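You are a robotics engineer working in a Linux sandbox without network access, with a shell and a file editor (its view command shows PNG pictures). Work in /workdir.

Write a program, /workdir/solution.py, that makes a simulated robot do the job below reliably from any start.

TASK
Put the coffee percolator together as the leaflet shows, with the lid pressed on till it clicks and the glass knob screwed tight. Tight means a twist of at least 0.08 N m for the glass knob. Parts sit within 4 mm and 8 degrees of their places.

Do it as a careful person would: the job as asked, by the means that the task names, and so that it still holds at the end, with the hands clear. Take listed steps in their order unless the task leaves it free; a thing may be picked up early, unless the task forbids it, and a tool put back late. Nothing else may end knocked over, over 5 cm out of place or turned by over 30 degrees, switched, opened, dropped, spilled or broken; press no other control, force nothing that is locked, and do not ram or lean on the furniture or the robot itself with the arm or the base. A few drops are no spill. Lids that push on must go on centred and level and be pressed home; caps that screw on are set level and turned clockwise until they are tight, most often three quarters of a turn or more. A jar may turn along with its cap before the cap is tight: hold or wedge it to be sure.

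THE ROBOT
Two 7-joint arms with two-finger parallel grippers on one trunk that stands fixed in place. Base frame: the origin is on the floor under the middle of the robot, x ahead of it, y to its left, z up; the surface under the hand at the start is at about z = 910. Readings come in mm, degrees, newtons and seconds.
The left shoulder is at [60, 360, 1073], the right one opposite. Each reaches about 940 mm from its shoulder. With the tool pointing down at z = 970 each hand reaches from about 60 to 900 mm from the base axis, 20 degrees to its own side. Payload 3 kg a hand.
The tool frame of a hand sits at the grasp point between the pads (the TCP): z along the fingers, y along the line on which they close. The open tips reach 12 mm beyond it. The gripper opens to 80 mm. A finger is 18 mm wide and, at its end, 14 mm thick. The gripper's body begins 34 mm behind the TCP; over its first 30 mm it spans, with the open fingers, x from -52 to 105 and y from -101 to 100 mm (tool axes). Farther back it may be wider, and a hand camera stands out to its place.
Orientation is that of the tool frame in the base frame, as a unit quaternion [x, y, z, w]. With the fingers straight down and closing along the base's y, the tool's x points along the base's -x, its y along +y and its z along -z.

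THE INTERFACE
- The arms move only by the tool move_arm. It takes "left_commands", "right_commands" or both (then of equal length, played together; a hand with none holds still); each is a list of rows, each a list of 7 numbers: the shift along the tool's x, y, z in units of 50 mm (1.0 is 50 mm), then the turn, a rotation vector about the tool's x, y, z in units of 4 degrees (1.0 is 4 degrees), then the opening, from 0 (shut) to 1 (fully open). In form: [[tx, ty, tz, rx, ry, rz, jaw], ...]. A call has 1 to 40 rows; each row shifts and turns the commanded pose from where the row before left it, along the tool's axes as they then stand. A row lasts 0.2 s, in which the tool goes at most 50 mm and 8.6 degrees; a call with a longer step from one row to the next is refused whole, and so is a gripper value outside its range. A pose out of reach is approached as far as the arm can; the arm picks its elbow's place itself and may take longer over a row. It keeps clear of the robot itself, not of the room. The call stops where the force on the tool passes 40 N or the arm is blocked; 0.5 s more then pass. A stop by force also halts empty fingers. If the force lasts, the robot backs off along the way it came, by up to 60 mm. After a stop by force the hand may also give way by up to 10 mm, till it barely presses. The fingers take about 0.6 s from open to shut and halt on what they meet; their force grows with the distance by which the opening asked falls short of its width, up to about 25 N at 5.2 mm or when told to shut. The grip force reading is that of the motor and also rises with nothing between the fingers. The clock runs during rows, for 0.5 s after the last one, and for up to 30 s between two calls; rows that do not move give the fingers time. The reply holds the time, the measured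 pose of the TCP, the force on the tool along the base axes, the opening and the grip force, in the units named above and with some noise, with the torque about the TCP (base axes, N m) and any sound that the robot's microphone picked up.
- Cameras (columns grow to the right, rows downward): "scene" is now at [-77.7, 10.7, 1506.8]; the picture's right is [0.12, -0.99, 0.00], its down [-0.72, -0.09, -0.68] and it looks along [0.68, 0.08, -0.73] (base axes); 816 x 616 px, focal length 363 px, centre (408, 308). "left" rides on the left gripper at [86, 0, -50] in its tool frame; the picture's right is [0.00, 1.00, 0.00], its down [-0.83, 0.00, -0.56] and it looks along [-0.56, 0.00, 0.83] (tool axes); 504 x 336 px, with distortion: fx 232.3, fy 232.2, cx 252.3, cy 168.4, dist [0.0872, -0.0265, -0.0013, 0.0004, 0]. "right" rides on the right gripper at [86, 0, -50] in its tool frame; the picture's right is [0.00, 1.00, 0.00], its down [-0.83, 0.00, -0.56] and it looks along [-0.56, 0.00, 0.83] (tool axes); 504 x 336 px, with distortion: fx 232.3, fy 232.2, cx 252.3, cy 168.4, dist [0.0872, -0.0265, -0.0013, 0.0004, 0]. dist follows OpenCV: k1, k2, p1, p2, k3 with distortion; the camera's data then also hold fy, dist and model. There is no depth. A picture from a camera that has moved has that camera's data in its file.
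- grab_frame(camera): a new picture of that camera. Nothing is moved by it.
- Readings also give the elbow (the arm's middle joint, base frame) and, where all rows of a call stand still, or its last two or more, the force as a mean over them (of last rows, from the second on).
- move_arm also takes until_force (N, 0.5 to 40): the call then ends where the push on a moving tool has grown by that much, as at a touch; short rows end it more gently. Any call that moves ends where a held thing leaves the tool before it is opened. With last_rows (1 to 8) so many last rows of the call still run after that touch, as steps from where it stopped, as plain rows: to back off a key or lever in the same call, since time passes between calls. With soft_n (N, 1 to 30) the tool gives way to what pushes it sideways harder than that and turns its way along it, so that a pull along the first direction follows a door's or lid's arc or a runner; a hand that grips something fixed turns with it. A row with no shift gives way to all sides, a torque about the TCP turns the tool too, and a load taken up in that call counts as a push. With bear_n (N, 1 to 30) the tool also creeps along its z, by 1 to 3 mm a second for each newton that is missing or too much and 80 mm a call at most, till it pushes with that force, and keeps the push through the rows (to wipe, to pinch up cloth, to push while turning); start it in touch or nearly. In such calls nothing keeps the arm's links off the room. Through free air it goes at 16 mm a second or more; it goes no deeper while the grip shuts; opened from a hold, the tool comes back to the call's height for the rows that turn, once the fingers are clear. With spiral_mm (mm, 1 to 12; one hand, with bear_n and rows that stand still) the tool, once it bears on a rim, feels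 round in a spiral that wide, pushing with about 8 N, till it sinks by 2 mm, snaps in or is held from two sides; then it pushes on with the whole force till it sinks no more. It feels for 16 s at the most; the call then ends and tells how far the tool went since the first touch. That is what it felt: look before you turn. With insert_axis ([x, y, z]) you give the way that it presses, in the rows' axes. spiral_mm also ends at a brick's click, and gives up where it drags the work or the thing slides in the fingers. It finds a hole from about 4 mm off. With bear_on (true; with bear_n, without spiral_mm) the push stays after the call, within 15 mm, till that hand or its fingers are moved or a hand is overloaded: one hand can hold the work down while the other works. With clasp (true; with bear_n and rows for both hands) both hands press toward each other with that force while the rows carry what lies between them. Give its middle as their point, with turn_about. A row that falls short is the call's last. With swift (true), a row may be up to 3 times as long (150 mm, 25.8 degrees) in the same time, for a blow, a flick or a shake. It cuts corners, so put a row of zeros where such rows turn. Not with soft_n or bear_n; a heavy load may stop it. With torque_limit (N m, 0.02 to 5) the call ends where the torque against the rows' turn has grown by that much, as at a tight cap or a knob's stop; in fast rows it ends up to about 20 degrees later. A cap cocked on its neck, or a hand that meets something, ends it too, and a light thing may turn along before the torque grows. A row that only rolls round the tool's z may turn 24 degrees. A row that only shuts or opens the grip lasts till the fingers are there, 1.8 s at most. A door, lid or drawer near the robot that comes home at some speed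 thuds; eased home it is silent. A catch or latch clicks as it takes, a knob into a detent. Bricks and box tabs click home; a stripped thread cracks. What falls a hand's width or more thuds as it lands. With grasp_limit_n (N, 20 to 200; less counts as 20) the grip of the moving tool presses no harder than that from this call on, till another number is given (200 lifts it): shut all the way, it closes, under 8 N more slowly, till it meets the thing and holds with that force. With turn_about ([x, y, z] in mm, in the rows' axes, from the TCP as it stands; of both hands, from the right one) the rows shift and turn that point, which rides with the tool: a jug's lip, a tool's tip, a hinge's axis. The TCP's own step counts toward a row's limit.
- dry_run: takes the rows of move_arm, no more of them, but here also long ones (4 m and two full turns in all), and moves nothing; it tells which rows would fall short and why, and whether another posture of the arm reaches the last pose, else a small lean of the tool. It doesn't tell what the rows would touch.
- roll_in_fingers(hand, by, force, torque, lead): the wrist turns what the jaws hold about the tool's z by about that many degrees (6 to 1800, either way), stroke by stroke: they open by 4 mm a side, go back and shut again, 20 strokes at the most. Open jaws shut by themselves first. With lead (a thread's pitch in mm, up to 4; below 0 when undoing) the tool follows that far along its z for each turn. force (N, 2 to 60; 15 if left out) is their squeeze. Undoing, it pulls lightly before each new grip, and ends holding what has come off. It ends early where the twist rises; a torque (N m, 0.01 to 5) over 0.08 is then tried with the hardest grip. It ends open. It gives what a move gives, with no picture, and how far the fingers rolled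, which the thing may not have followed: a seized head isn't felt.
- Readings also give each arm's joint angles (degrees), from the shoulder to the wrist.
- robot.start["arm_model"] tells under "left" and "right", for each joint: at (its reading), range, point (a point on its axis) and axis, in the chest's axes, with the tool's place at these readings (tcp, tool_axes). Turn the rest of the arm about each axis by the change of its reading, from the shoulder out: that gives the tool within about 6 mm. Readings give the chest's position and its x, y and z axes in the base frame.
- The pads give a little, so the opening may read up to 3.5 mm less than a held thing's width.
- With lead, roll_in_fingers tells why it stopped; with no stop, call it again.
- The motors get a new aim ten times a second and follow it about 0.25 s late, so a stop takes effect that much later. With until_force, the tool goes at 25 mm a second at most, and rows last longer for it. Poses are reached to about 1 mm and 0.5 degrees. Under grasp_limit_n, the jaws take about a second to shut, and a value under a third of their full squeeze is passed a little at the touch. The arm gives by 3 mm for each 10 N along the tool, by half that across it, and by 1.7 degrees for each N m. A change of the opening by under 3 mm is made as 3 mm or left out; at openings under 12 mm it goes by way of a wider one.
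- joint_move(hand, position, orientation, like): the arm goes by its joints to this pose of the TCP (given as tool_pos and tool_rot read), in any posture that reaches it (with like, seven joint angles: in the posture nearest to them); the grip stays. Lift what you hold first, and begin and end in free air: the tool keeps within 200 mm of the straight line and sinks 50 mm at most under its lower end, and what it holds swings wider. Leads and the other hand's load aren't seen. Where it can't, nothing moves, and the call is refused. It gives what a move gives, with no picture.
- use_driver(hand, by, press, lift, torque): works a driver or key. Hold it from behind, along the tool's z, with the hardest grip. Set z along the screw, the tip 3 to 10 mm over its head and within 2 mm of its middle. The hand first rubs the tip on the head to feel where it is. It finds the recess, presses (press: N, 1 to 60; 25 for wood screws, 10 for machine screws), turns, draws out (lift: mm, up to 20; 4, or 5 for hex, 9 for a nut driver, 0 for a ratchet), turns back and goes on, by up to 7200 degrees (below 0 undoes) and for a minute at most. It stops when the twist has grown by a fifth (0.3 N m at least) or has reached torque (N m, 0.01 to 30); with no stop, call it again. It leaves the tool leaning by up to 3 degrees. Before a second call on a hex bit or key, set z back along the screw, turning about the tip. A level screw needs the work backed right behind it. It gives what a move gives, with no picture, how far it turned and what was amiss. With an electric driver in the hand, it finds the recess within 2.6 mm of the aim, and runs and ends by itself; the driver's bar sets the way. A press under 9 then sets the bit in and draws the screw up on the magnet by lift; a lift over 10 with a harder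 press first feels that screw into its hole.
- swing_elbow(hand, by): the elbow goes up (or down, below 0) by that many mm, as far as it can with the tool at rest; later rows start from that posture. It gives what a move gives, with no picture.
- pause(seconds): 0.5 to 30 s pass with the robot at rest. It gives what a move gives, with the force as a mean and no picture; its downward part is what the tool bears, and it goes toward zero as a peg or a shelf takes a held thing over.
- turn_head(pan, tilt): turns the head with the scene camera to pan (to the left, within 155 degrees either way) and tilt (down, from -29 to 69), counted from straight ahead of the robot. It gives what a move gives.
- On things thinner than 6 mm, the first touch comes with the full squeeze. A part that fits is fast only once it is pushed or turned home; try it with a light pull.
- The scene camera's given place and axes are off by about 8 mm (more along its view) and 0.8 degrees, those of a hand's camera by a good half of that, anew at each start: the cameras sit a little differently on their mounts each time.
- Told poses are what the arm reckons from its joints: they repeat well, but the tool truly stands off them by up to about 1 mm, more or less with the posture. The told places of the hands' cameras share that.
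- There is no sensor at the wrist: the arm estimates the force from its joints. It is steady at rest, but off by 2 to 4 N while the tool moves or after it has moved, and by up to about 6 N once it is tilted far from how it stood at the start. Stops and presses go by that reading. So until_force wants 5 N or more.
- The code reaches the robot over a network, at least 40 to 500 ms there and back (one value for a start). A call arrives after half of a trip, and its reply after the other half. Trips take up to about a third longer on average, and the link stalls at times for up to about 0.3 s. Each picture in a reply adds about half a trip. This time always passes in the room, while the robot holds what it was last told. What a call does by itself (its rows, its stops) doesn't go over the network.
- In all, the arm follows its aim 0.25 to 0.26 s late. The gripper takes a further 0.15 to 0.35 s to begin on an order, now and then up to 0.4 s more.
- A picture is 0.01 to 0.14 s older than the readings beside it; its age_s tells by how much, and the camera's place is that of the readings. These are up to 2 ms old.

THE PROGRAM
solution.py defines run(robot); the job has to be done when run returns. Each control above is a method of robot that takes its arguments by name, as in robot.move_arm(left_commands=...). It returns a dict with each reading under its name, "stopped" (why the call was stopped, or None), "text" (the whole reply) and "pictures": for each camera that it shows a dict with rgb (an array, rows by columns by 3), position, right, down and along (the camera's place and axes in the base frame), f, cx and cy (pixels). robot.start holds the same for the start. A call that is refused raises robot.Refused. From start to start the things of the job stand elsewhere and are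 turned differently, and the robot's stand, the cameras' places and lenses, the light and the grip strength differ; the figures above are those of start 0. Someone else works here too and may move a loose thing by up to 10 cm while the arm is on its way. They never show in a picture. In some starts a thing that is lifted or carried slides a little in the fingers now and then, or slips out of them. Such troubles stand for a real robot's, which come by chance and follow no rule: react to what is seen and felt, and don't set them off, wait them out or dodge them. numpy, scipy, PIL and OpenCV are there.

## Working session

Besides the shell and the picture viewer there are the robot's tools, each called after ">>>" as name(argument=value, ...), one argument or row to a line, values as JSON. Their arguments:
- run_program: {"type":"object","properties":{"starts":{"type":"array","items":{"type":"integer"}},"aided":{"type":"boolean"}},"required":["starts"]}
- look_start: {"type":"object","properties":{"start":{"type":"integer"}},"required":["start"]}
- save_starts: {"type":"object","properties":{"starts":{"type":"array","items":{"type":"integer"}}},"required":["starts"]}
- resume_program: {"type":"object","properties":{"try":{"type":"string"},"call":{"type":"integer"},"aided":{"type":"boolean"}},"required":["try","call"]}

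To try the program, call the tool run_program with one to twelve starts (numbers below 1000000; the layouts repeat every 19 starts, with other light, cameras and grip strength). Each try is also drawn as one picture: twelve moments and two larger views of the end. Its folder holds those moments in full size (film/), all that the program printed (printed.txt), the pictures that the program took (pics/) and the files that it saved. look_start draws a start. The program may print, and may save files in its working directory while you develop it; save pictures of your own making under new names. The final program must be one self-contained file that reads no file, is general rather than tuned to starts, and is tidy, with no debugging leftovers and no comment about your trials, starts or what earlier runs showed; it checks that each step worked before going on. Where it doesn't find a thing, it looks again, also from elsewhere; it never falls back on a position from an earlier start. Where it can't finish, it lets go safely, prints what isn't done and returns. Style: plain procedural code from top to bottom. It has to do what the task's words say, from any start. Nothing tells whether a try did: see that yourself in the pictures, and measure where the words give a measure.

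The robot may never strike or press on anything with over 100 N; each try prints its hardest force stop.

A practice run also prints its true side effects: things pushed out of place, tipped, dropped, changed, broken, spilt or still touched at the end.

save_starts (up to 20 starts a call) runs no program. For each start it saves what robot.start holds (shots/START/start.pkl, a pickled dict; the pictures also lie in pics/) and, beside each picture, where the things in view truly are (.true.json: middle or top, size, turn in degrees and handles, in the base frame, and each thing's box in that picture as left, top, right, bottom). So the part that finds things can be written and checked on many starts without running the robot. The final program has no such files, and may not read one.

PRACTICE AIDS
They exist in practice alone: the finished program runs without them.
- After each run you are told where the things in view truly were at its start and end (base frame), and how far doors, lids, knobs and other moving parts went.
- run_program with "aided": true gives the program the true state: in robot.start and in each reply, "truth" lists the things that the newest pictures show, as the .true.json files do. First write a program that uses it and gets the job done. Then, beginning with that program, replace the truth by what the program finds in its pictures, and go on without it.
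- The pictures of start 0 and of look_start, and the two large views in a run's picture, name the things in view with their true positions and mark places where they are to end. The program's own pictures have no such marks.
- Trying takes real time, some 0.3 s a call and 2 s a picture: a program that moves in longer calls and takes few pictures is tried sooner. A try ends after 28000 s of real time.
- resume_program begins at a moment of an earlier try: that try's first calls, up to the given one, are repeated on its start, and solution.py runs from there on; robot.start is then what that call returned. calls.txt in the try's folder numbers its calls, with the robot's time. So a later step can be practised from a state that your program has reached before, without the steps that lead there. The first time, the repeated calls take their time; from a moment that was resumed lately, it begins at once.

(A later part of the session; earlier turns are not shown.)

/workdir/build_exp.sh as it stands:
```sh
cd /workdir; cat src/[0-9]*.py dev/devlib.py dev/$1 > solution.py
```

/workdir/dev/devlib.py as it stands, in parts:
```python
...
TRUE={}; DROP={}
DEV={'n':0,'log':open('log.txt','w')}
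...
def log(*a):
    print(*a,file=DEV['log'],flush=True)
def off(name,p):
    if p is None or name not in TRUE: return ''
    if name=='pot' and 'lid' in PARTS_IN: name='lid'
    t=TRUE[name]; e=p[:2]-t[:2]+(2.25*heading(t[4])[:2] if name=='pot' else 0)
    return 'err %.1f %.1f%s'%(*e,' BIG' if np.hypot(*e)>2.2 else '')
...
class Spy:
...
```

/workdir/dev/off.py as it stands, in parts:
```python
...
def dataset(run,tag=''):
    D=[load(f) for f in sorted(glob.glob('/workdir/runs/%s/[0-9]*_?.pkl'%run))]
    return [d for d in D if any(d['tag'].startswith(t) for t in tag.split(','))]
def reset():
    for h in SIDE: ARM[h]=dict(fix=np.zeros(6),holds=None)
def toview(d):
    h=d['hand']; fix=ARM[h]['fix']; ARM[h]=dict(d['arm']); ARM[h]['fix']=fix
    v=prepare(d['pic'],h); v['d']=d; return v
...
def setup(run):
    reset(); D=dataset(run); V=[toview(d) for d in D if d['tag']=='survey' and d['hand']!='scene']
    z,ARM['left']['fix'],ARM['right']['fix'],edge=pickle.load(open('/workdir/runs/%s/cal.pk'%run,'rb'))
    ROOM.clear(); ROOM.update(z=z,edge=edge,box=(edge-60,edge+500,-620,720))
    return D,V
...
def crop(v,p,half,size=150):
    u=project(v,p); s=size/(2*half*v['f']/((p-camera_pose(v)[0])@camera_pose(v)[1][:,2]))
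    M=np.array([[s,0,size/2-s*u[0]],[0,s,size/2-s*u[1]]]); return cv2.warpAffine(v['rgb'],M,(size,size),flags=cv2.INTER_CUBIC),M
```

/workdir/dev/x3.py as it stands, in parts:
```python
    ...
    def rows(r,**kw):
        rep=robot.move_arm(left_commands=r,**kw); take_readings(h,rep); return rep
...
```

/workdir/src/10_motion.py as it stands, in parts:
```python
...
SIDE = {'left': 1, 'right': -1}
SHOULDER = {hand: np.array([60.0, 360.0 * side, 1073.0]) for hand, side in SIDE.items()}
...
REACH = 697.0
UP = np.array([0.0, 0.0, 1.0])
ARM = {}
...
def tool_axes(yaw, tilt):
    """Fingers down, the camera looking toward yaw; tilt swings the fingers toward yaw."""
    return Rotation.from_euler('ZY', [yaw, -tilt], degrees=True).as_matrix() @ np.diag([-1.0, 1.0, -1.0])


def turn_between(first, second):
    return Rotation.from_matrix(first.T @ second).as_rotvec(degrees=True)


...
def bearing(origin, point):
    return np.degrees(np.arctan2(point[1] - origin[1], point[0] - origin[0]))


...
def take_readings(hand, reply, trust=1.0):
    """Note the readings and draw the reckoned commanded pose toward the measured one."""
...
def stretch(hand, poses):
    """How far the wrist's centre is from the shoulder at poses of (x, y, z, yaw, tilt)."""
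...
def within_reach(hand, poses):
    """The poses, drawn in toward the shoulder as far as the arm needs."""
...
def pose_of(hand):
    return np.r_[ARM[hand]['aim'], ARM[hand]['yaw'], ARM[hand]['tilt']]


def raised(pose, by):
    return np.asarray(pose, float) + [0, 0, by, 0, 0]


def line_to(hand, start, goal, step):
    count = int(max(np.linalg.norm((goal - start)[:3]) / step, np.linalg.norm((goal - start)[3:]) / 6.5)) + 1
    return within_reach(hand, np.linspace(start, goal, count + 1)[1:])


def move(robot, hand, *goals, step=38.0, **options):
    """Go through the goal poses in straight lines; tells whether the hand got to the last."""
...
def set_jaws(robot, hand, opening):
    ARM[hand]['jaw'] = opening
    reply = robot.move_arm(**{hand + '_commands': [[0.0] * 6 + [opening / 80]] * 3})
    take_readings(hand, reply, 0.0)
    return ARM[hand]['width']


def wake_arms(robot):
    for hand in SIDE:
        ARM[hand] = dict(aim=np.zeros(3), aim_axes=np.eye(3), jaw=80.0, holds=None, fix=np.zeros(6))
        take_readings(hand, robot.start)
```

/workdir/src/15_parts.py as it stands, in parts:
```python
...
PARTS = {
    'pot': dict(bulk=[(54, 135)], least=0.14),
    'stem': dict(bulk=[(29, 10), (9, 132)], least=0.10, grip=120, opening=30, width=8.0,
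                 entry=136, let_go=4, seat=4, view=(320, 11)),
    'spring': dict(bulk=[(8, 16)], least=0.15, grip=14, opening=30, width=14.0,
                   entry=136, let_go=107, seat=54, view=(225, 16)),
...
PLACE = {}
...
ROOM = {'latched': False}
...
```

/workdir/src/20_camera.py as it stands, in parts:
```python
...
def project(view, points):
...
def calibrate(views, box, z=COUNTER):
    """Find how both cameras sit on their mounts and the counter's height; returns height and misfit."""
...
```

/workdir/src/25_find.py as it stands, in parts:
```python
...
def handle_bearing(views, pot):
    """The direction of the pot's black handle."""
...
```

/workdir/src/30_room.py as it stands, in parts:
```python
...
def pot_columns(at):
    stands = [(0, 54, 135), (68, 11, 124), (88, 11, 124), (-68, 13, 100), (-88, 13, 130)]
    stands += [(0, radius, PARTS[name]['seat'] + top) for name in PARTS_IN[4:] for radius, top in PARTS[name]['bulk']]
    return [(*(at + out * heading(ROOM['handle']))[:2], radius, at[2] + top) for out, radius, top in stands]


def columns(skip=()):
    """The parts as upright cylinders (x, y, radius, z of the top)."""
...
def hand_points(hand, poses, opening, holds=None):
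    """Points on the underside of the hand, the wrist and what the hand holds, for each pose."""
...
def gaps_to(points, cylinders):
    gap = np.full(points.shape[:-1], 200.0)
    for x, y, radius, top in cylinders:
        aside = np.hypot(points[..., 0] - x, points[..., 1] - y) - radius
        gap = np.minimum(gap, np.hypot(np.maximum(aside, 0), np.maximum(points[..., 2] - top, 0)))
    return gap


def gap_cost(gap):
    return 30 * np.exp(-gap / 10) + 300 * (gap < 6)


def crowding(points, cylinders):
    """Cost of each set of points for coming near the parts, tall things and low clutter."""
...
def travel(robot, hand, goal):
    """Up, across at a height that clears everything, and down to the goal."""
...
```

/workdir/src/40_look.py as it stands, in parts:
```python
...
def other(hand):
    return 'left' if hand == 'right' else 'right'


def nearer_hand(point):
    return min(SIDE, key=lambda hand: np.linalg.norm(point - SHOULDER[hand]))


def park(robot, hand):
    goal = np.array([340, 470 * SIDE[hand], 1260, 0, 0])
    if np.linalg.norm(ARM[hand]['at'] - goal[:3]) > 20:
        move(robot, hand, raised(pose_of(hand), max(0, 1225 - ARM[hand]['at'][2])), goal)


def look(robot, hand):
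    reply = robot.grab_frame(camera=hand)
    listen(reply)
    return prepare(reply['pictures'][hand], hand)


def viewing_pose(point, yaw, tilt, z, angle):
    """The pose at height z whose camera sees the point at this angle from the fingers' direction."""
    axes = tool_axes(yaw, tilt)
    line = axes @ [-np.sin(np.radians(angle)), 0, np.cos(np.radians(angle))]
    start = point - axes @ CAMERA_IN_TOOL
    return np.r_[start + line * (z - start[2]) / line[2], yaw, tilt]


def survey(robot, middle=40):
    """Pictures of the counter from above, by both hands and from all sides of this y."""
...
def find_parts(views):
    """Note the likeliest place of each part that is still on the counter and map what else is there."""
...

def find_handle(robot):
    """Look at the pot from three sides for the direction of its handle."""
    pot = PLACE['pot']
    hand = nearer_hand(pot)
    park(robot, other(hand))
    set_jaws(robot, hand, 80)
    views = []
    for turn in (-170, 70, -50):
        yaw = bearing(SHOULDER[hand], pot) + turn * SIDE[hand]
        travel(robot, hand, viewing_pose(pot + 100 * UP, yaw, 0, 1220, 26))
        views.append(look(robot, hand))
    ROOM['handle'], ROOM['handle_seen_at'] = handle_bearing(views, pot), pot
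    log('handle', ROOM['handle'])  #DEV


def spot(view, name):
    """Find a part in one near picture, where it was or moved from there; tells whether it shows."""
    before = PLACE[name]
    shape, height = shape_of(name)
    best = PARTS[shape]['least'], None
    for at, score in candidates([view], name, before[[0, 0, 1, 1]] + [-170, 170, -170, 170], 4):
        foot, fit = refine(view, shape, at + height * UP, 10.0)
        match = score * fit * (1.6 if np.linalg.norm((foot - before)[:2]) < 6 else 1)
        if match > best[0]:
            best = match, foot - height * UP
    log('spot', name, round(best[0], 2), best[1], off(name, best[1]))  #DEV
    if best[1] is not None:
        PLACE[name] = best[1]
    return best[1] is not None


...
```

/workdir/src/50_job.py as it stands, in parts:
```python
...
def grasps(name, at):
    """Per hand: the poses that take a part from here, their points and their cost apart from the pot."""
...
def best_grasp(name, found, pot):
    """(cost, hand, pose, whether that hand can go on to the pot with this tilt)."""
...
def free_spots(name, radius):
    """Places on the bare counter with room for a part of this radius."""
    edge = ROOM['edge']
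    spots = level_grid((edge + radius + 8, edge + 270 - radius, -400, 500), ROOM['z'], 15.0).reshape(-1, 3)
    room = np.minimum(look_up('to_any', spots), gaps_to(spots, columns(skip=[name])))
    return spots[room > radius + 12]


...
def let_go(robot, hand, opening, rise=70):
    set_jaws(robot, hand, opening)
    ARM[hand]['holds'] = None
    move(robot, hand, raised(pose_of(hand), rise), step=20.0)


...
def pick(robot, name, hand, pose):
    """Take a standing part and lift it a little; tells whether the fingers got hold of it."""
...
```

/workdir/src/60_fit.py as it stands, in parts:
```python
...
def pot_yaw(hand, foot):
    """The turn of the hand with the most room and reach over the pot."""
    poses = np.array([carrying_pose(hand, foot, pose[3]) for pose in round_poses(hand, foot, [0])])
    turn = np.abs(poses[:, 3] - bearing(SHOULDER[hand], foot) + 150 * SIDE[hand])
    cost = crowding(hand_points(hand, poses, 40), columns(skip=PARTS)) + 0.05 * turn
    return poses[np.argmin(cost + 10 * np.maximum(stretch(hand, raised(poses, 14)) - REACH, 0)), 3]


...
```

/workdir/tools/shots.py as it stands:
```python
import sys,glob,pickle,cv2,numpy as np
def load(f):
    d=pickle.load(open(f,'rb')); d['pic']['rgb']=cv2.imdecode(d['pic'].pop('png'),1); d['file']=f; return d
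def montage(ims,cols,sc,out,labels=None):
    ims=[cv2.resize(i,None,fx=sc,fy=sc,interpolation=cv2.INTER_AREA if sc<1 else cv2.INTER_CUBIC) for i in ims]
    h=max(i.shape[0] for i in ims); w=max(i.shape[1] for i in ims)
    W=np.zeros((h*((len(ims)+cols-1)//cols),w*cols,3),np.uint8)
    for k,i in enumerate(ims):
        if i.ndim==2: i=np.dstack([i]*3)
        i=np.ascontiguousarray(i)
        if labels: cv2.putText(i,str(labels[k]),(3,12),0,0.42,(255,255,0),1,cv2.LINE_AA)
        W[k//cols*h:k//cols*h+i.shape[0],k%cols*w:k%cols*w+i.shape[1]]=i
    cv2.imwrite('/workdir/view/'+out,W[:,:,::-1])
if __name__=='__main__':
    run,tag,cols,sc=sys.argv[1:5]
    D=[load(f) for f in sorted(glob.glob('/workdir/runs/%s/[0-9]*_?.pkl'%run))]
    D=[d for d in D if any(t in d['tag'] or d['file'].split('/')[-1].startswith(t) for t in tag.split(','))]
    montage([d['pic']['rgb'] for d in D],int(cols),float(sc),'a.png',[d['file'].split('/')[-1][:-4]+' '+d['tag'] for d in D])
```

```bash
cd /workdir; cat > tools/s2.sh <<'EOF'
for d in /workdir/runs/$1_start*; do f=$d/log.txt; echo "== $(basename $d) $(cat $d/printed.txt | cut -c1-100)"
grep -h "^twist" $f | awk '{printf "%s/%s:%.2f ",$2,$3,$4}'; grep -h "^depth" $f | awk '{printf "%s %s ",substr($2,1,2),$3}'; echo
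grep -h "LOST\|left the tool\|None\|thud\|pop\|^fallen\|^righting\|40 N\|blocked\|^aside" $f | grep -v "^room" | sed 's/ r-\?[0-9.]* F \[[^]]*\] Tz [-0-9.]*//; s/(the readings.*//; s/; the commanded.*//' | cut -c1-170
grep -h "BIG" $f | awk '{e=sqrt($(NF-1)^2+$(NF-2)^2); if(e>3) print}'
grep -h "^END" $f | python3 -c "
import sys,ast,math
for l in sys.stdin:
    T=ast.literal_eval(l[l.index('{'):]); p=T['pot']; c=(p[0]-2.25*math.cos(math.radians(p[4])),p[1]-2.25*math.sin(math.radians(p[4])))
    Z=dict(stem=980,spring=972,basket=1002,plate=1033,lid=1054,knob=1077)
    print(l[:9],' '.join('%s %.1f/%+d/%d'%(k[:3],math.hypot(T[k][0]-c[0],T[k][1]-c[1]),T[k][2]-Z[k],T[k][3]) for k in Z if k in T))"
done
EOF
sh tools/s2.sh 037
```

```text
== 037_start111 Not done: no hand gets at the basket - in the pot so far: stem, spring
st 0.2 sp 2.9 
104 move l [702.5, 170.4, 1134.0] y14 t0.1 w 0.0 t 257.6  ['heard: thud', 'stopped in row 13 (left hand): the held thing left the tool
LOST basket
fallen basket [42.1 42.1 42.6 42.6 38.3 42.1 30.2 42.6] [ 627.6  312.9  910.8 -127.6   88.4]
fallen basket [30.6 40.2 40.2 37.3 40.2 29.6 37.3 40.2] [622.1 324.9 915.   54.8  89.7]
fallen basket [30.6 31.4 37.4 37.4 37.4 40.1 40.1 40.1] [622.2 325.1 915.5  54.6  89.3]
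END False ste 0.8/+0/0 spr 1.1/+0/0 bas 375.9/-56/90 pla 156.5/-115/0 lid 336.8/-129/0 kno 246.6/-152/0
== 037_start118 
132/16:0.03 132/16:-0.02 132/22:0.31 36/22:0.28 st 0.3 sp -0.2 ba -0.1 pl 0.2 li 0.6 kn -0.1 
aside knob 9 [ 639.  -145.   910.2] [ 639.  -144.8  933.8   80.4  -23.9]
spot pot 0.27 [778.4  28.  910.2] err 0.4 6.8 BIG
END True  ste 1.1/+0/0 spr 1.1/+0/0 bas 1.4/+0/0 pla 1.4/+0/0 lid 0.3/+0/0 kno 0.3/+0/0
== 037_start119 
132/16:0.00 132/16:0.00 132/22:0.36 36/22:0.25 st 0.2 sp 0.1 ba 0.0 pl 7.2 li 1.8 kn -0.0 
spot basket 0.44 [652.4 292.1 909.6] err 3.4 4.1 BIG
END True  ste 0.8/+0/0 spr 1.1/+0/0 bas 0.8/+0/0 pla 1.1/+0/0 lid 0.3/+0/0 kno 0.3/+0/0
== 037_start120 
132/16:0.07 132/16:0.01 132/22:0.37 36/22:0.12 36/22:0.36 36/22:0.05 36/28:0.46 36/28:0.30 st 0.1 sp -0.8 ba -1.4 pl -0.3 li 0.6 kn 0.8 
END True  ste 0.3/+0/0 spr 0.9/+0/0 bas 0.3/+0/0 pla 0.3/+0/0 lid 0.9/+0/0 kno 0.9/+0/0
== 037_start121 
132/16:-0.01 132/16:0.03 132/22:0.37 36/22:0.16 st -0.1 sp 0.2 ba 0.3 pl -0.2 li 0.5 kn 0.1 
124 move r [689.0, -162.2, 968.8] y-207 t-11.9 w 0.0 t 291.1  ['stopped in row 4 (right hand): the held thing left the tool
LOST lid
END True  ste 0.9/+0/0 spr 1.4/+0/0 bas 2.2/+0/0 pla 1.4/+0/0 lid 0.1/+0/0 kno 0.1/+0/0
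== 037_start122 
132/16:0.11 132/16:-0.03 132/22:0.15 36/22:0.27 st -0.3 sp 0.5 ba 0.1 pl 0.0 li 0.7 kn 0.1 
aside basket 13 [636.  215.  910.7] [ 636.   215.   954.5 -149.1  -46. ]
END True  ste 1.0/+0/0 spr 2.3/+0/0 bas 2.0/+0/0 pla 2.0/+0/0 lid 0.0/+1/0 kno 0.0/+1/0
== 037_start123 
132/16:-0.01 -72/28:0.05 132/16:0.01 132/16:0.04 132/22:0.36 36/22:0.11 36/28:0.38 36/28:0.32 st 16.4 sp 0.0 ba 0.4 pl -0.1 li 0.4 kn 1.3 
161 move r [670.1, 92.0, 1089.8] y-174 t-12.0 w 32.8 t 348.4 {'until_force': 6} ['heard: pop', "stopped in row 6 (right hand): the force on the tool changed by as much as
END True  ste 0.9/+0/0 spr 1.4/+0/0 bas 1.9/+0/0 pla 1.9/+0/0 lid 0.1/+0/0 kno 0.1/+0/0
== 037_start124 
132/16:0.00 132/16:0.04 132/22:0.46 36/22:0.34 st 0.0 sp 0.1 ba 0.2 pl -0.1 li 0.3 kn 0.3 
END True  ste 1.4/+0/0 spr 2.3/+0/0 bas 1.4/+0/0 pla 1.4/+0/0 lid 1.0/+0/0 kno 1.0/+0/0
```

```bash
cd /workdir && cat > dev/x7.py <<'EOF'
def near(robot,name,at):
    hand=nearer_hand(at); park(robot,other(hand)); set_jaws(robot,hand,80)
    for turn in (-180,-110,-40,30,90):
        yaw=bearing(SHOULDER[hand],at)+turn*SIDE[hand]
        pose=viewing_pose(at+15*UP,yaw,0,1075,36)
        travel(robot,hand,pose); look(robot,hand)
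def run(robot):
    robot=Spy(robot); wake_arms(robot); rng=np.random.default_rng(int(robot.start['left_tool_pos'][1]*10)%1000)
    views=ROOM['first']=survey(robot); ROOM['z']=calibrate(views,ROOM['box'])[0]
    pickle.dump((ROOM['z'], ARM['left']['fix'], ARM['right']['fix'], ROOM['edge']), open('cal.pk', 'wb'))
    find_parts(views)
    for name in ('basket','lid','plate','knob','spring'):
        for _ in range(3):
            cost,hand,pose,direct=best_grasp(name,grasps(name,PLACE[name]),PLACE['pot'])
            if cost<300 and pick(robot,name,hand,pose): break
        else: continue
        arm=ARM[hand]; pot=PLACE['pot']; part=PARTS[name]
        yaw=pot_yaw(hand,pot+part['entry']*UP); goal=viewing_pose(pot+135*UP,yaw,arm['upright'],pot[2]+part['view'][0],part['view'][1])
        start=pose_of(hand); poses=np.concatenate([line_to(hand,start,raised(start,goal[2]-start[2]),38.),line_to(hand,raised(start,goal[2]-start[2]),goal,38.)])
        k=int(rng.integers(2,max(4,min(11,len(poses)*2//3)))); rows=[]
        for i,p in enumerate(poses[:k+4]):
            shift=(p[:3]-arm['aim'])@arm['aim_axes']; turn=turn_between(arm['aim_axes'],tool_axes(*p[3:])); turn/=max(1,np.linalg.norm(turn)/8.5); shift/=max(1,np.linalg.norm(shift)/49)
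            rows.append([*(shift/50),*(turn/4),0 if i<k-1 else (arm['width']+4)/80]); arm['aim']=arm['aim']+arm['aim_axes']@shift; arm['aim_axes']=arm['aim_axes']@Rotation.from_rotvec(turn,degrees=True).as_matrix()
        take_readings(hand,robot.move_arm(**{hand+'_commands':np.array(rows,float).tolist()})); arm['jaw']=arm['width']+4
        at=arm['at'].copy(); let_go(robot,hand,70); survey(robot)
        t=TRUE[name]; print(name,'row',k,'from',at.round(),'rest',t); PLACE[name]=np.array([t[0],t[1],ROOM['z']])
        if 900<t[2]<960: near(robot,name,PLACE[name])
    for hand in SIDE: park(robot,hand)
EOF
sh build_exp.sh x7.py
```

```text
(no output)
```

>>> run_program(
  starts=[112,114,115,116,117,119],
  aided=true,
)

```text
start 112: the program ran to its end; ended at 676 s after 326 calls; force stops 0; side effects: none; picture: runs/038_start112/film.png
truly, at the start (base frame, mm): percolator pot middle [737.0, 112.0, 977.0], turned -87.0 degrees; pump stem middle [616.0, 130.0, 976.0], turned -21.0 degrees; basket spring middle [650.0, 2.0, 918.0], turned -123.0 degrees; coffee basket middle [693.0, 314.0, 933.0], turned -27.0 degrees; spreader plate middle [757.0, -98.0, 918.0], turned -100.0 degrees; percolator lid middle [708.0, -248.0, 925.0], turned 139.0 degrees; glass knob middle [582.0, -271.0, 925.0], turned -46.0 degrees; monday lid of the morning pill organizer middle [845.0, 292.0, 936.0], turned to -0.0 degrees (shut 0.0, open 110.0); sunday lid of the morning pill organizer middle [845.0, 328.0, 936.0], turned to -0.0 degrees (shut 0.0, open 110.0); tuesday lid of the morning pill organizer middle [845.0, 256.0, 936.0], turned to -0.0 degrees (shut 0.0, open 110.0); wednesday lid of the morning pill organizer middle [845.0, 220.0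, 936.0], turned to -0.0 degrees (shut 0.0, open 110.0); thursday lid of the morning pill organizer middle [845.0, 184.0, 936.0], turned to -0.0 degrees (shut 0.0, open 110.0); morning pill organizer middle [850.0, 220.0, 922.0], turned -90.0 degrees; friday lid of the morning pill organizer middle [845.0, 148.0, 936.0], turned to -0.0 degrees (shut 0.0, open 110.0); percolator leaflet middle [686.0, 619.0, 1043.0], turned -87.0 degrees; saturday lid of the morning pill organizer middle [845.0, 112.0, 936.0], turned to -0.0 degrees (shut 0.0, open 110.0)
truly, at the end (base frame, mm): percolator pot middle [737.0, 112.0, 977.0], turned -87.0 degrees; pump stem middle [616.0, 130.0, 976.0], turned -21.0 degrees; basket spring middle [653.0, 10.0, 918.0], turned -143.0 degrees; coffee basket middle [709.0, 286.0, 933.0], turned -56.0 degrees; spreader plate middle [757.0, -98.0, 918.0], turned -100.0 degrees; percolator lid middle [762.0, -196.0, 925.0], turned 141.0 degrees; glass knob middle [603.0, -163.0, 926.0], turned -30.0 degrees
truly, parts that move: monday lid of the morning pill organizer turns from 0 (shut) to 110 (open) degrees: -0 at the start, -0 to -0 on the way, -0 at the end; sunday lid of the morning pill organizer turns from 0 (shut) to 110 (open) degrees: -0 at the start, -0 to -0 on the way, -0 at the end; tuesday lid of the morning pill organizer turns from 0 (shut) to 110 (open) degrees: -0 at the start, -0 to -0 on the way, -0 at the end; wednesday lid of the morning pill organizer turns from 0 (shut) to 110 (open) degrees: -0 at the start, -0 to -0 on the way, -0 at the end; thursday lid of the morning pill organizer turns from 0 (shut) to 110 (open) degrees: -0 at the start, -0 to -0 on the way, -0 at the end; friday lid of the morning pill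 organizer turns from 0 (shut) to 110 (open) degrees: -0 at the start, -0 to -0 on the way, -0 at the end; saturday lid of the morning pill organizer turns from 0 (shut) to 110 (open) degrees: -0 at the start, -0 to -0 on the way, -0 at the end; thermometer button slides from 0 (shut) to 4 (open) mm: -0 at the start, -0 to -0 on the way, -0 at the end
basket row 9 from [ 692.  271. 1135.] rest [709.0, 286.0, 933.0, 0, -56.0]
lid row 7 from [ 675. -108. 1220.] rest [762.0, -196.0, 925.0, 0, 141.0]
knob row 8 from [ 636.  -55. 1150.] rest [603.0, -163.0, 926.0, 0, -30.0]
spring row 8 from [ 658.   24. 1134.] rest [653.0, 10.0, 918.0, 0, -143.0]

start 114: the program ran to its end; ended at 542 s after 262 calls; force stops 0; side effects: none; picture: runs/038_start114/film.png
truly, at the start (base frame, mm): percolator pot middle [608.0, 112.0, 977.0], turned -87.0 degrees; pump stem middle [489.0, 153.0, 976.0], turned -97.0 degrees; basket spring middle [600.0, 417.0, 918.0], turned 87.0 degrees; coffee basket middle [558.0, 308.0, 933.0], turned 37.0 degrees; spreader plate middle [465.0, 24.0, 918.0], turned 37.0 degrees; percolator lid middle [631.0, -68.0, 925.0], turned -105.0 degrees; glass knob middle [526.0, -175.0, 925.0], turned -79.0 degrees; probe thermometer middle [740.0, -75.0, 920.0], turned -90.0 degrees; thermometer button middle [740.0, 14.0, 933.0], slid to -0.0 (shut 0.0, open 4.0); orange half middle [765.0, -250.0, 928.0], turned -90.0 degrees; saturday lid of the morning pill organizer middle [745.0, 162.0, 936.0], turned to -0.0 degrees (shut 0.0, open 110.0); orange half middle [780.0, -350.0, 928.0], turned -90.0 degrees; cream pitcher middle [906.0, -72.0, 960.0], turned -140.0 degrees
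truly, at the end (base frame, mm): percolator pot middle [657.0, 130.0, 977.0], turned -86.0 degrees; pump stem middle [489.0, 153.0, 976.0], turned -97.0 degrees; basket spring middle [600.0, 417.0, 918.0], turned 87.0 degrees; coffee basket middle [582.0, 312.0, 933.0], turned 50.0 degrees; spreader plate middle [470.0, 25.0, 918.0], turned 41.0 degrees; percolator lid middle [652.0, -64.0, 925.0], turned -105.0 degrees; glass knob middle [541.0, -89.0, 926.0], turned -46.0 degrees; percolator leaflet middle [580.0, 684.0, 1043.0], turned -87.0 degrees; salad plate middle [545.0, -610.0, 921.0], turned -90.0 degrees
truly, parts that move: thermometer button slides from 0 (shut) to 4 (open) mm: -0 at the start, -0 to -0 on the way, -0 at the end; saturday lid of the morning pill organizer turns from 0 (shut) to 110 (open) degrees: -0 at the start, -0 to -0 on the way, -0 at the end; friday lid of the morning pill organizer turns from 0 (shut) to 110 (open) degrees: -0 at the start, -0 to -0 on the way, -0 at the end; thursday lid of the morning pill organizer turns from 0 (shut) to 110 (open) degrees: -0 at the start, -0 to -0 on the way, -0 at the end; wednesday lid of the morning pill organizer turns from 0 (shut) to 110 (open) degrees: -0 at the start, -0 to -0 on the way, -0 at the end; tuesday lid of the morning pill organizer turns from 0 (shut) to 110 (open) degrees: -0 at the start, -0 to -0 on the way, -0 at the end; monday lid of the morning pill organizer turns from 0 (shut) to 110 (open) degrees: -0 at the start, -0 to -0 on the way, -0 at the end; sunday lid of the morning pill organizer turns from 0 (shut) to 110 (open) degrees: -0 at the start, -0 to -0 on the way, -0 at the end
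basket row 10 from [ 558.  306. 1106.] rest [582.0, 312.0, 933.0, 0, 50.0]
lid row 7 from [ 615.  -19. 1219.] rest [652.0, -64.0, 925.0, 0, -105.0]
plate row 6 from [ 486.   42. 1134.] rest [470.0, 25.0, 918.0, 0, 41.0]
knob row 10 from [ 552.  -42. 1149.] rest [541.0, -89.0, 926.0, 0, -46.0]

start 115: the program ran to its end; ended at 648 s after 317 calls; force stops 0; side effects: none; picture: runs/038_start115/film.png
truly, at the start (base frame, mm): percolator pot middle [650.0, 43.0, 977.0], turned -17.0 degrees; pump stem middle [721.0, 225.0, 976.0], turned -26.0 degrees; basket spring middle [612.0, 194.0, 918.0], turned 174.0 degrees; coffee basket middle [589.0, 293.0, 933.0], turned 40.0 degrees; spreader plate middle [693.0, -185.0, 918.0], turned -123.0 degrees; percolator lid middle [620.0, -354.0, 925.0], turned -175.0 degrees; glass knob middle [573.0, -150.0, 925.0], turned 159.0 degrees; tuesday lid of the morning pill organizer middle [795.0, 206.0, 936.0], turned to -0.0 degrees (shut 0.0, open 110.0); wednesday lid of the morning pill organizer middle [795.0, 170.0, 936.0], turned to -0.0 degrees (shut 0.0, open 110.0); monday lid of the morning pill organizer middle [795.0, 242.0, 936.0], turned to -0.0 degrees (shut 0.0, open 110.0); thursday lid of the morning pill organizer middle [795.0, 134.0, 936.0], turned to -0.0 degrees (shut 0.0, open 110.0); sunday lid of the morning pill organizer middle [795.0, 278.0, 936.0], turned to -0.0 degrees (shut 0.0, open 110.0); orange half middle [815.0, -350.0, 928.0], turned -90.0 degrees; friday lid of the morning pill organizer middle [795.0, 98.0, 936.0], turned to -0.0 degrees (shut 0.0, open 110.0); morning pill organizer middle [800.0, 170.0, 922.0], turned -90.0 degrees; saturday lid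 of the morning pill organizer middle [795.0, 62.0, 936.0], turned to -0.0 degrees (shut 0.0, open 110.0)
truly, at the end (base frame, mm): percolator pot middle [650.0, 43.0, 977.0], turned -17.0 degrees; pump stem middle [721.0, 225.0, 976.0], turned -26.0 degrees; basket spring middle [587.0, 164.0, 917.0], turned 35.0 degrees; coffee basket middle [576.0, 260.0, 933.0], turned 9.0 degrees; spreader plate middle [694.0, -184.0, 918.0], turned -124.0 degrees; percolator lid middle [609.0, -387.0, 925.0], turned -175.0 degrees; glass knob middle [579.0, -119.0, 926.0], turned 174.0 degrees; percolator leaflet middle [635.0, 616.0, 1043.0], turned -92.0 degrees
truly, parts that move: tuesday lid of the morning pill organizer turns from 0 (shut) to 110 (open) degrees: -0 at the start, -0 to -0 on the way, -0 at the end; wednesday lid of the morning pill organizer turns from 0 (shut) to 110 (open) degrees: -0 at the start, -0 to -0 on the way, -0 at the end; monday lid of the morning pill organizer turns from 0 (shut) to 110 (open) degrees: -0 at the start, -0 to -0 on the way, -0 at the end; thursday lid of the morning pill organizer turns from 0 (shut) to 110 (open) degrees: -0 at the start, -0 to -0 on the way, -0 at the end; sunday lid of the morning pill organizer turns from 0 (shut) to 110 (open) degrees: -0 at the start, -0 to -0 on the way, -0 at the end; friday lid of the morning pill organizer turns from 0 (shut) to 110 (open) degrees: -0 at the start, -0 to -0 on the way, -0 at the end; saturday lid of the morning pill organizer turns from 0 (shut) to 110 (open) degrees: -0 at the start, -0 to -0 on the way, -0 at the end; mixer head turns from 0 (shut) to 50 (open) degrees: -0 at the start, -0 to -0 on the way, -0 at the end
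basket row 10 from [ 591.  234. 1136.] rest [576.0, 260.0, 933.0, 0, 9.0]
lid row 5 from [ 619. -315. 1220.] rest [609.0, -387.0, 925.0, 0, -175.0]
plate row 3 from [ 675. -140. 1135.] rest [694.0, -184.0, 918.0, 0, -124.0]
knob row 8 from [ 592.  -78. 1150.] rest [579.0, -119.0, 926.0, 0, 174.0]
spring row 9 from [ 608.  136. 1135.] rest [587.0, 164.0, 917.0, 90, 35.0]

start 116: the program ran to its end; ended at 659 s after 318 calls; force stops 0; side effects: none; picture: runs/038_start116/film.png
truly, at the start (base frame, mm): percolator pot middle [765.0, 178.0, 977.0], turned -90.0 degrees; pump stem middle [800.0, 463.0, 976.0], turned 83.0 degrees; basket spring middle [687.0, 301.0, 918.0], turned 98.0 degrees; coffee basket middle [685.0, 408.0, 933.0], turned 9.0 degrees; spreader plate middle [709.0, -4.0, 918.0], turned 23.0 degrees; percolator lid middle [744.0, -164.0, 925.0], turned -130.0 degrees; glass knob middle [812.0, 7.0, 925.0], turned -42.0 degrees
truly, at the end (base frame, mm): percolator pot middle [765.0, 177.0, 977.0], turned -90.0 degrees; pump stem middle [800.0, 463.0, 976.0], turned 83.0 degrees; basket spring middle [688.0, 302.0, 918.0], turned 87.0 degrees; coffee basket middle [691.0, 367.0, 933.0], turned -14.0 degrees; spreader plate middle [717.0, 51.0, 918.0], turned 9.0 degrees; percolator lid middle [749.0, -160.0, 925.0], turned -130.0 degrees; glass knob middle [816.0, 5.0, 926.0], turned -43.0 degrees
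truly, parts that move: saturday lid of the morning pill organizer turns from 0 (shut) to 110 (open) degrees: -0 at the start, -0 to -0 on the way, -0 at the end; friday lid of the morning pill organizer turns from 0 (shut) to 110 (open) degrees: -0 at the start, -0 to -0 on the way, -0 at the end; thermometer button slides from 0 (shut) to 4 (open) mm: -0 at the start, -0 to -0 on the way, -0 at the end; thursday lid of the morning pill organizer turns from 0 (shut) to 110 (open) degrees: -0 at the start, -0 to -0 on the way, -0 at the end; wednesday lid of the morning pill organizer turns from 0 (shut) to 110 (open) degrees: -0 at the start, -0 to -0 on the way, -0 at the end; sunday lid of the morning pill organizer turns from 0 (shut) to 110 (open) degrees: -0 at the start, -0 to -0 on the way, -0 at the end; monday lid of the morning pill organizer turns from 0 (shut) to 110 (open) degrees: -0 at the start, -0 to -0 on the way, -0 at the end; tuesday lid of the morning pill organizer turns from 0 (shut) to 110 (open) degrees: -0 at the start, -0 to -0 on the way, -0 at the end
basket row 8 from [ 694.  337. 1135.] rest [691.0, 367.0, 933.0, 0, -14.0]
lid row 4 from [ 722. -153. 1220.] rest [749.0, -160.0, 925.0, 0, -130.0]
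plate row 9 from [ 711.   41. 1134.] rest [717.0, 51.0, 918.0, 0, 9.0]
knob row 4 from [ 788.   42. 1150.] rest [816.0, 5.0, 926.0, 0, -43.0]
spring row 5 from [ 693.  266. 1135.] rest [688.0, 302.0, 918.0, 0, 87.0]

start 117: the program ran to its end; ended at 679 s after 318 calls; force stops 0; side effects: none; picture: runs/038_start117/film.png
truly, at the start (base frame, mm): percolator pot middle [634.0, -3.0, 977.0], turned -102.0 degrees; pump stem middle [544.0, 162.0, 976.0], turned -34.0 degrees; basket spring middle [498.0, 75.0, 918.0], turned 40.0 degrees; coffee basket middle [566.0, 296.0, 933.0], turned 14.0 degrees; spreader plate middle [489.0, -53.0, 918.0], turned -11.0 degrees; percolator lid middle [615.0, -227.0, 925.0], turned 91.0 degrees; glass knob middle [486.0, -338.0, 925.0], turned -23.0 degrees; orange half middle [765.0, -350.0, 928.0], turned -90.0 degrees; probe thermometer middle [740.0, -175.0, 920.0], turned -90.0 degrees; orange half middle [780.0, -450.0, 928.0], turned -90.0 degrees; friday lid of the morning pill organizer middle [745.0, 98.0, 936.0], turned to -0.0 degrees (shut 0.0, open 110.0); thursday lid of the morning pill organizer middle [745.0, 134.0, 936.0], turned to -0.0 degrees (shut 0.0, open 110.0)
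truly, at the end (base frame, mm): percolator pot middle [634.0, -3.0, 977.0], turned -102.0 degrees; pump stem middle [544.0, 162.0, 976.0], turned -34.0 degrees; basket spring middle [520.0, 78.0, 917.0], turned 116.0 degrees; coffee basket middle [567.0, 270.0, 933.0], turned -17.0 degrees; spreader plate middle [484.0, -57.0, 918.0], turned -11.0 degrees; percolator lid middle [650.0, -222.0, 925.0], turned 107.0 degrees; glass knob middle [486.0, -337.0, 926.0], turned -23.0 degrees; percolator leaflet middle [588.0, 598.0, 1043.0], turned -93.0 degrees
truly, parts that move: friday lid of the morning pill organizer turns from 0 (shut) to 110 (open) degrees: -0 at the start, -0 to -0 on the way, -0 at the end; thursday lid of the morning pill organizer turns from 0 (shut) to 110 (open) degrees: -0 at the start, -0 to -0 on the way, -0 at the end; wednesday lid of the morning pill organizer turns from 0 (shut) to 110 (open) degrees: -0 at the start, -0 to -0 on the way, -0 at the end; tuesday lid of the morning pill organizer turns from 0 (shut) to 110 (open) degrees: -0 at the start, -0 to -0 on the way, -0 at the end; monday lid of the morning pill organizer turns from 0 (shut) to 110 (open) degrees: -0 at the start, -0 to -0 on the way, -0 at the end; saturday lid of the morning pill organizer turns from 0 (shut) to 110 (open) degrees: -0 at the start, -0 to -0 on the way, -0 at the end; sunday lid of the morning pill organizer turns from 0 (shut) to 110 (open) degrees: -0 at the start, -0 to -0 on the way, -0 at the end; mixer head turns from 0 (shut) to 50 (open) degrees: -0 at the start, -0 to -0 on the way, -0 at the end
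basket row 9 from [ 569.  232. 1135.] rest [567.0, 270.0, 933.0, 0, -17.0]
lid row 9 from [ 610. -148. 1220.] rest [650.0, -222.0, 925.0, 0, 107.0]
plate row 3 from [ 498.  -49. 1136.] rest [484.0, -57.0, 918.0, 0, -11.0]
knob row 3 from [ 493. -320. 1150.] rest [486.0, -337.0, 926.0, 0, -23.0]
spring row 6 from [ 512.   64. 1136.] rest [520.0, 78.0, 917.0, 90, 116.0]

start 119: the program ran to its end; ended at 715 s after 328 calls; force stops 0; side effects: none; picture: runs/038_start119/film.png
truly, at the start (base frame, mm): percolator pot middle [615.0, 116.0, 977.0], turned -90.0 degrees; pump stem middle [496.0, 243.0, 976.0], turned 87.0 degrees; basket spring middle [614.0, -44.0, 918.0], turned -161.0 degrees; coffee basket middle [668.0, 319.0, 933.0], turned 8.0 degrees; spreader plate middle [502.0, -37.0, 918.0], turned 84.0 degrees; percolator lid middle [610.0, -171.0, 925.0], turned -112.0 degrees; glass knob middle [499.0, 131.0, 925.0], turned 29.0 degrees; tuesday lid of the morning pill organizer middle [745.0, 306.0, 936.0], turned to -0.0 degrees (shut 0.0, open 110.0); monday lid of the morning pill organizer middle [745.0, 342.0, 936.0], turned to -0.0 degrees (shut 0.0, open 110.0); wednesday lid of the morning pill organizer middle [745.0, 270.0, 936.0], turned to -0.0 degrees (shut 0.0, open 110.0); sunday lid of the morning pill organizer middle [745.0, 378.0, 936.0], turned to -0.0 degrees (shut 0.0, open 110.0); thursday lid of the morning pill organizer middle [745.0, 234.0, 936.0], turned to -0.0 degrees (shut 0.0, open 110.0); friday lid of the morning pill organizer middle [745.0, 198.0, 936.0], turned to -0.0 degrees (shut 0.0, open 110.0); morning pill organizer middle [750.0, 270.0, 922.0], turned -90.0 degrees; saturday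 lid of the morning pill organizer middle [745.0, 162.0, 936.0], turned to -0.0 degrees (shut 0.0, open 110.0); orange half middle [765.0, -250.0, 928.0], turned -90.0 degrees
truly, at the end (base frame, mm): percolator pot middle [615.0, 116.0, 977.0], turned -90.0 degrees; pump stem middle [496.0, 243.0, 976.0], turned 87.0 degrees; basket spring middle [616.0, -44.0, 918.0], turned -161.0 degrees; coffee basket middle [616.0, 301.0, 933.0], turned -29.0 degrees; spreader plate middle [505.0, -37.0, 918.0], turned 83.0 degrees; percolator lid middle [600.0, -165.0, 925.0], turned -111.0 degrees; glass knob middle [554.0, 19.0, 926.0], turned 27.0 degrees; salad plate middle [545.0, -610.0, 921.0], turned -90.0 degrees
truly, parts that move: tuesday lid of the morning pill organizer turns from 0 (shut) to 110 (open) degrees: -0 at the start, -0 to -0 on the way, -0 at the end; monday lid of the morning pill organizer turns from 0 (shut) to 110 (open) degrees: -0 at the start, -0 to -0 on the way, -0 at the end; wednesday lid of the morning pill organizer turns from 0 (shut) to 110 (open) degrees: -0 at the start, -0 to -0 on the way, -0 at the end; sunday lid of the morning pill organizer turns from 0 (shut) to 110 (open) degrees: -0 at the start, -0 to -0 on the way, -0 at the end; thursday lid of the morning pill organizer turns from 0 (shut) to 110 (open) degrees: -0 at the start, -0 to -0 on the way, -0 at the end; friday lid of the morning pill organizer turns from 0 (shut) to 110 (open) degrees: -0 at the start, -0 to -0 on the way, -0 at the end; saturday lid of the morning pill organizer turns from 0 (shut) to 110 (open) degrees: -0 at the start, -0 to -0 on the way, -0 at the end; thermometer button slides from 0 (shut) to 4 (open) mm: -0 at the start, -0 to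 -0 on the way, -0 at the end
basket row 10 from [ 602.  251. 1135.] rest [616.0, 301.0, 933.0, 0, -29.0]
lid row 7 from [ 603. -110. 1219.] rest [600.0, -165.0, 925.0, 0, -111.0]
plate row 3 from [ 508.  -24. 1134.] rest [505.0, -37.0, 918.0, 0, 83.0]
knob row 3 from [ 502.  131. 1150.] rest [554.0, 19.0, 926.0, 0, 27.0]
spring row 3 from [ 605.   -9. 1134.] rest [616.0, -44.0, 918.0, 0, -161.0]
```

```bash
cd /workdir && cat > dev/t37.py <<'EOF'
exec(open('/workdir/dev/off.py').read())
rows=[]
for run in ('038_start115','038_start117','038_start112','038_start116'):
    reset(); z,ARM['left']['fix'],ARM['right']['fix'],edge=pickle.load(open('/workdir/runs/%s/cal.pk'%run,'rb'))
    D=[d for d in dataset(run,'near spring')]; V=[toview(d) for d in D]; c=np.array(D[0]['TRUE']['spring'][:3])
    rows.append(np.hstack([crop(v,c,18,160)[0] for v in V]))
D,V=setup('037_start111'); V=V[14:28]; c=np.array(V[-1]['d']['TRUE']['basket'][:3]); print(V[-1]['d']['TRUE']['basket'])
V=sorted(V,key=lambda v:np.linalg.norm(project(v,c)-[252,150]))[:10]
rows+=[np.hstack([crop(v,c,60,160)[0] for v in V[k:k+5]]) for k in (0,5)]
cv2.imwrite('/workdir/dev/out.png',np.vstack(rows)[...,::-1])
EOF
python dev/t37.py
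```

```text
[630.0, 314.0, 946.0, 90, -35.0]
```

View /workdir/dev/out.png

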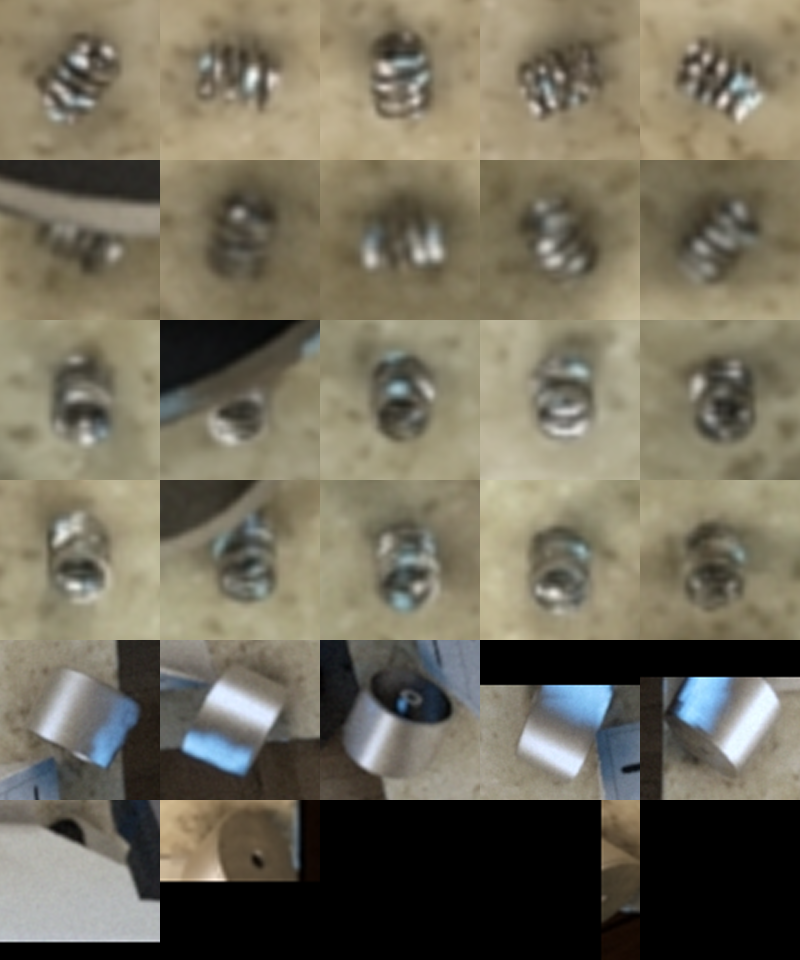

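```bash
cd /workdir && python - <<'EOF'
def sub(p,old,new):
    s=open(p).read(); assert old in s,(p,old); open(p,'w').write(s.replace(old,new))
def cut(p,a,b,new=''):
    s=open(p).read(); i=s.index(a); j=s.index(b,i); open(p,'w').write(s[:i]+new+s[j:])
cut('src/40_look.py',"def find_handle","def spot",'''def views_around(robot, point, turns, lowest, angle):
    """Pictures of a point from these sides, each from as low as the room allows."""
    hand = nearer_hand(point)
    park(robot, other(hand))
    set_jaws(robot, hand, 80)
    views = []
    for turn in turns:
        yaw = bearing(SHOULDER[hand], point) + turn * SIDE[hand]
        poses = within_reach(hand, [viewing_pose(point, yaw, 0, z, angle) for z in range(lowest, 1240, 20)])
        cost = crowding(hand_points(hand, poses, 80), columns()) + 0.03 * poses[:, 2]
        travel(robot, hand, poses[cost.argmin()])
        views.append(look(robot, hand))
    return views


def find_handle(robot):
    pot = PLACE['pot']
    views = views_around(robot, pot + 100 * UP, (-170, 70, -50), 1220, 26)
    ROOM['handle'], ROOM['handle_seen_at'] = handle_bearing(views, pot), pot
    log('handle', ROOM['handle'])  #DEV


''')
EOF
cat > dev/x8.py <<'EOF'
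def run(robot):
    robot=Spy(robot); wake_arms(robot); rng=np.random.default_rng(int(robot.start['left_tool_pos'][1]*10)%1000)
    views=ROOM['first']=survey(robot); ROOM['z']=calibrate(views,ROOM['box'])[0]
    pickle.dump((ROOM['z'], ARM['left']['fix'], ARM['right']['fix'], ROOM['edge']), open('cal.pk', 'wb'))
    find_parts(views); done=[]
    for name in ('basket','knob','spring'):
        for _ in range(3):
            best=1e9,
            for hand,(poses,points,cost) in grasps(name,PLACE[name]).items():
                cost=cost+gap_cost(gaps_to(points,pot_columns(PLACE['pot'])).min(-1))+5*(poses[:,4]+46)
                if cost.min()<best[0]: best=cost.min(),hand,poses[cost.argmin()]
            cost,hand,pose=best
            if cost<300 and pick(robot,name,hand,pose): break
        else: continue
        arm=ARM[hand]; spots=free_spots(name,45); spots=spots[(np.linalg.norm(spots-SHOULDER[hand],axis=1)<700)&(spots[:,0]>ROOM['edge']+70)]
        for _ in range(300):
            at=spots[rng.integers(len(spots))]; goal=np.r_[at+{'basket':62,'knob':52,'spring':45}[name]*UP,bearing(SHOULDER[hand],at)+SIDE[hand]*rng.uniform(-120,90),36]
            if stretch(hand,raised(goal,40))<REACH and crowding(hand_points(hand,goal,40),columns(skip=[name]))[0]<8: break
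        travel(robot,hand,raised(goal,40)); move(robot,hand,goal,step=10.0); let_go(robot,hand,70); robot.pause(seconds=3); look(robot,hand)
        t=TRUE[name]; print(name,'rest',t); PLACE[name]=np.array([t[0],t[1],ROOM['z']]); done.append(name)
    survey(robot)
    for name in done:
        t=TRUE[name]
        if t[2]>900: views_around(robot,np.array(t[:3]),(-180,-110,-40,30,90),1000,40)
    for hand in SIDE: park(robot,hand)
EOF
sh build_exp.sh x8.py
```

```text
(no output)
```

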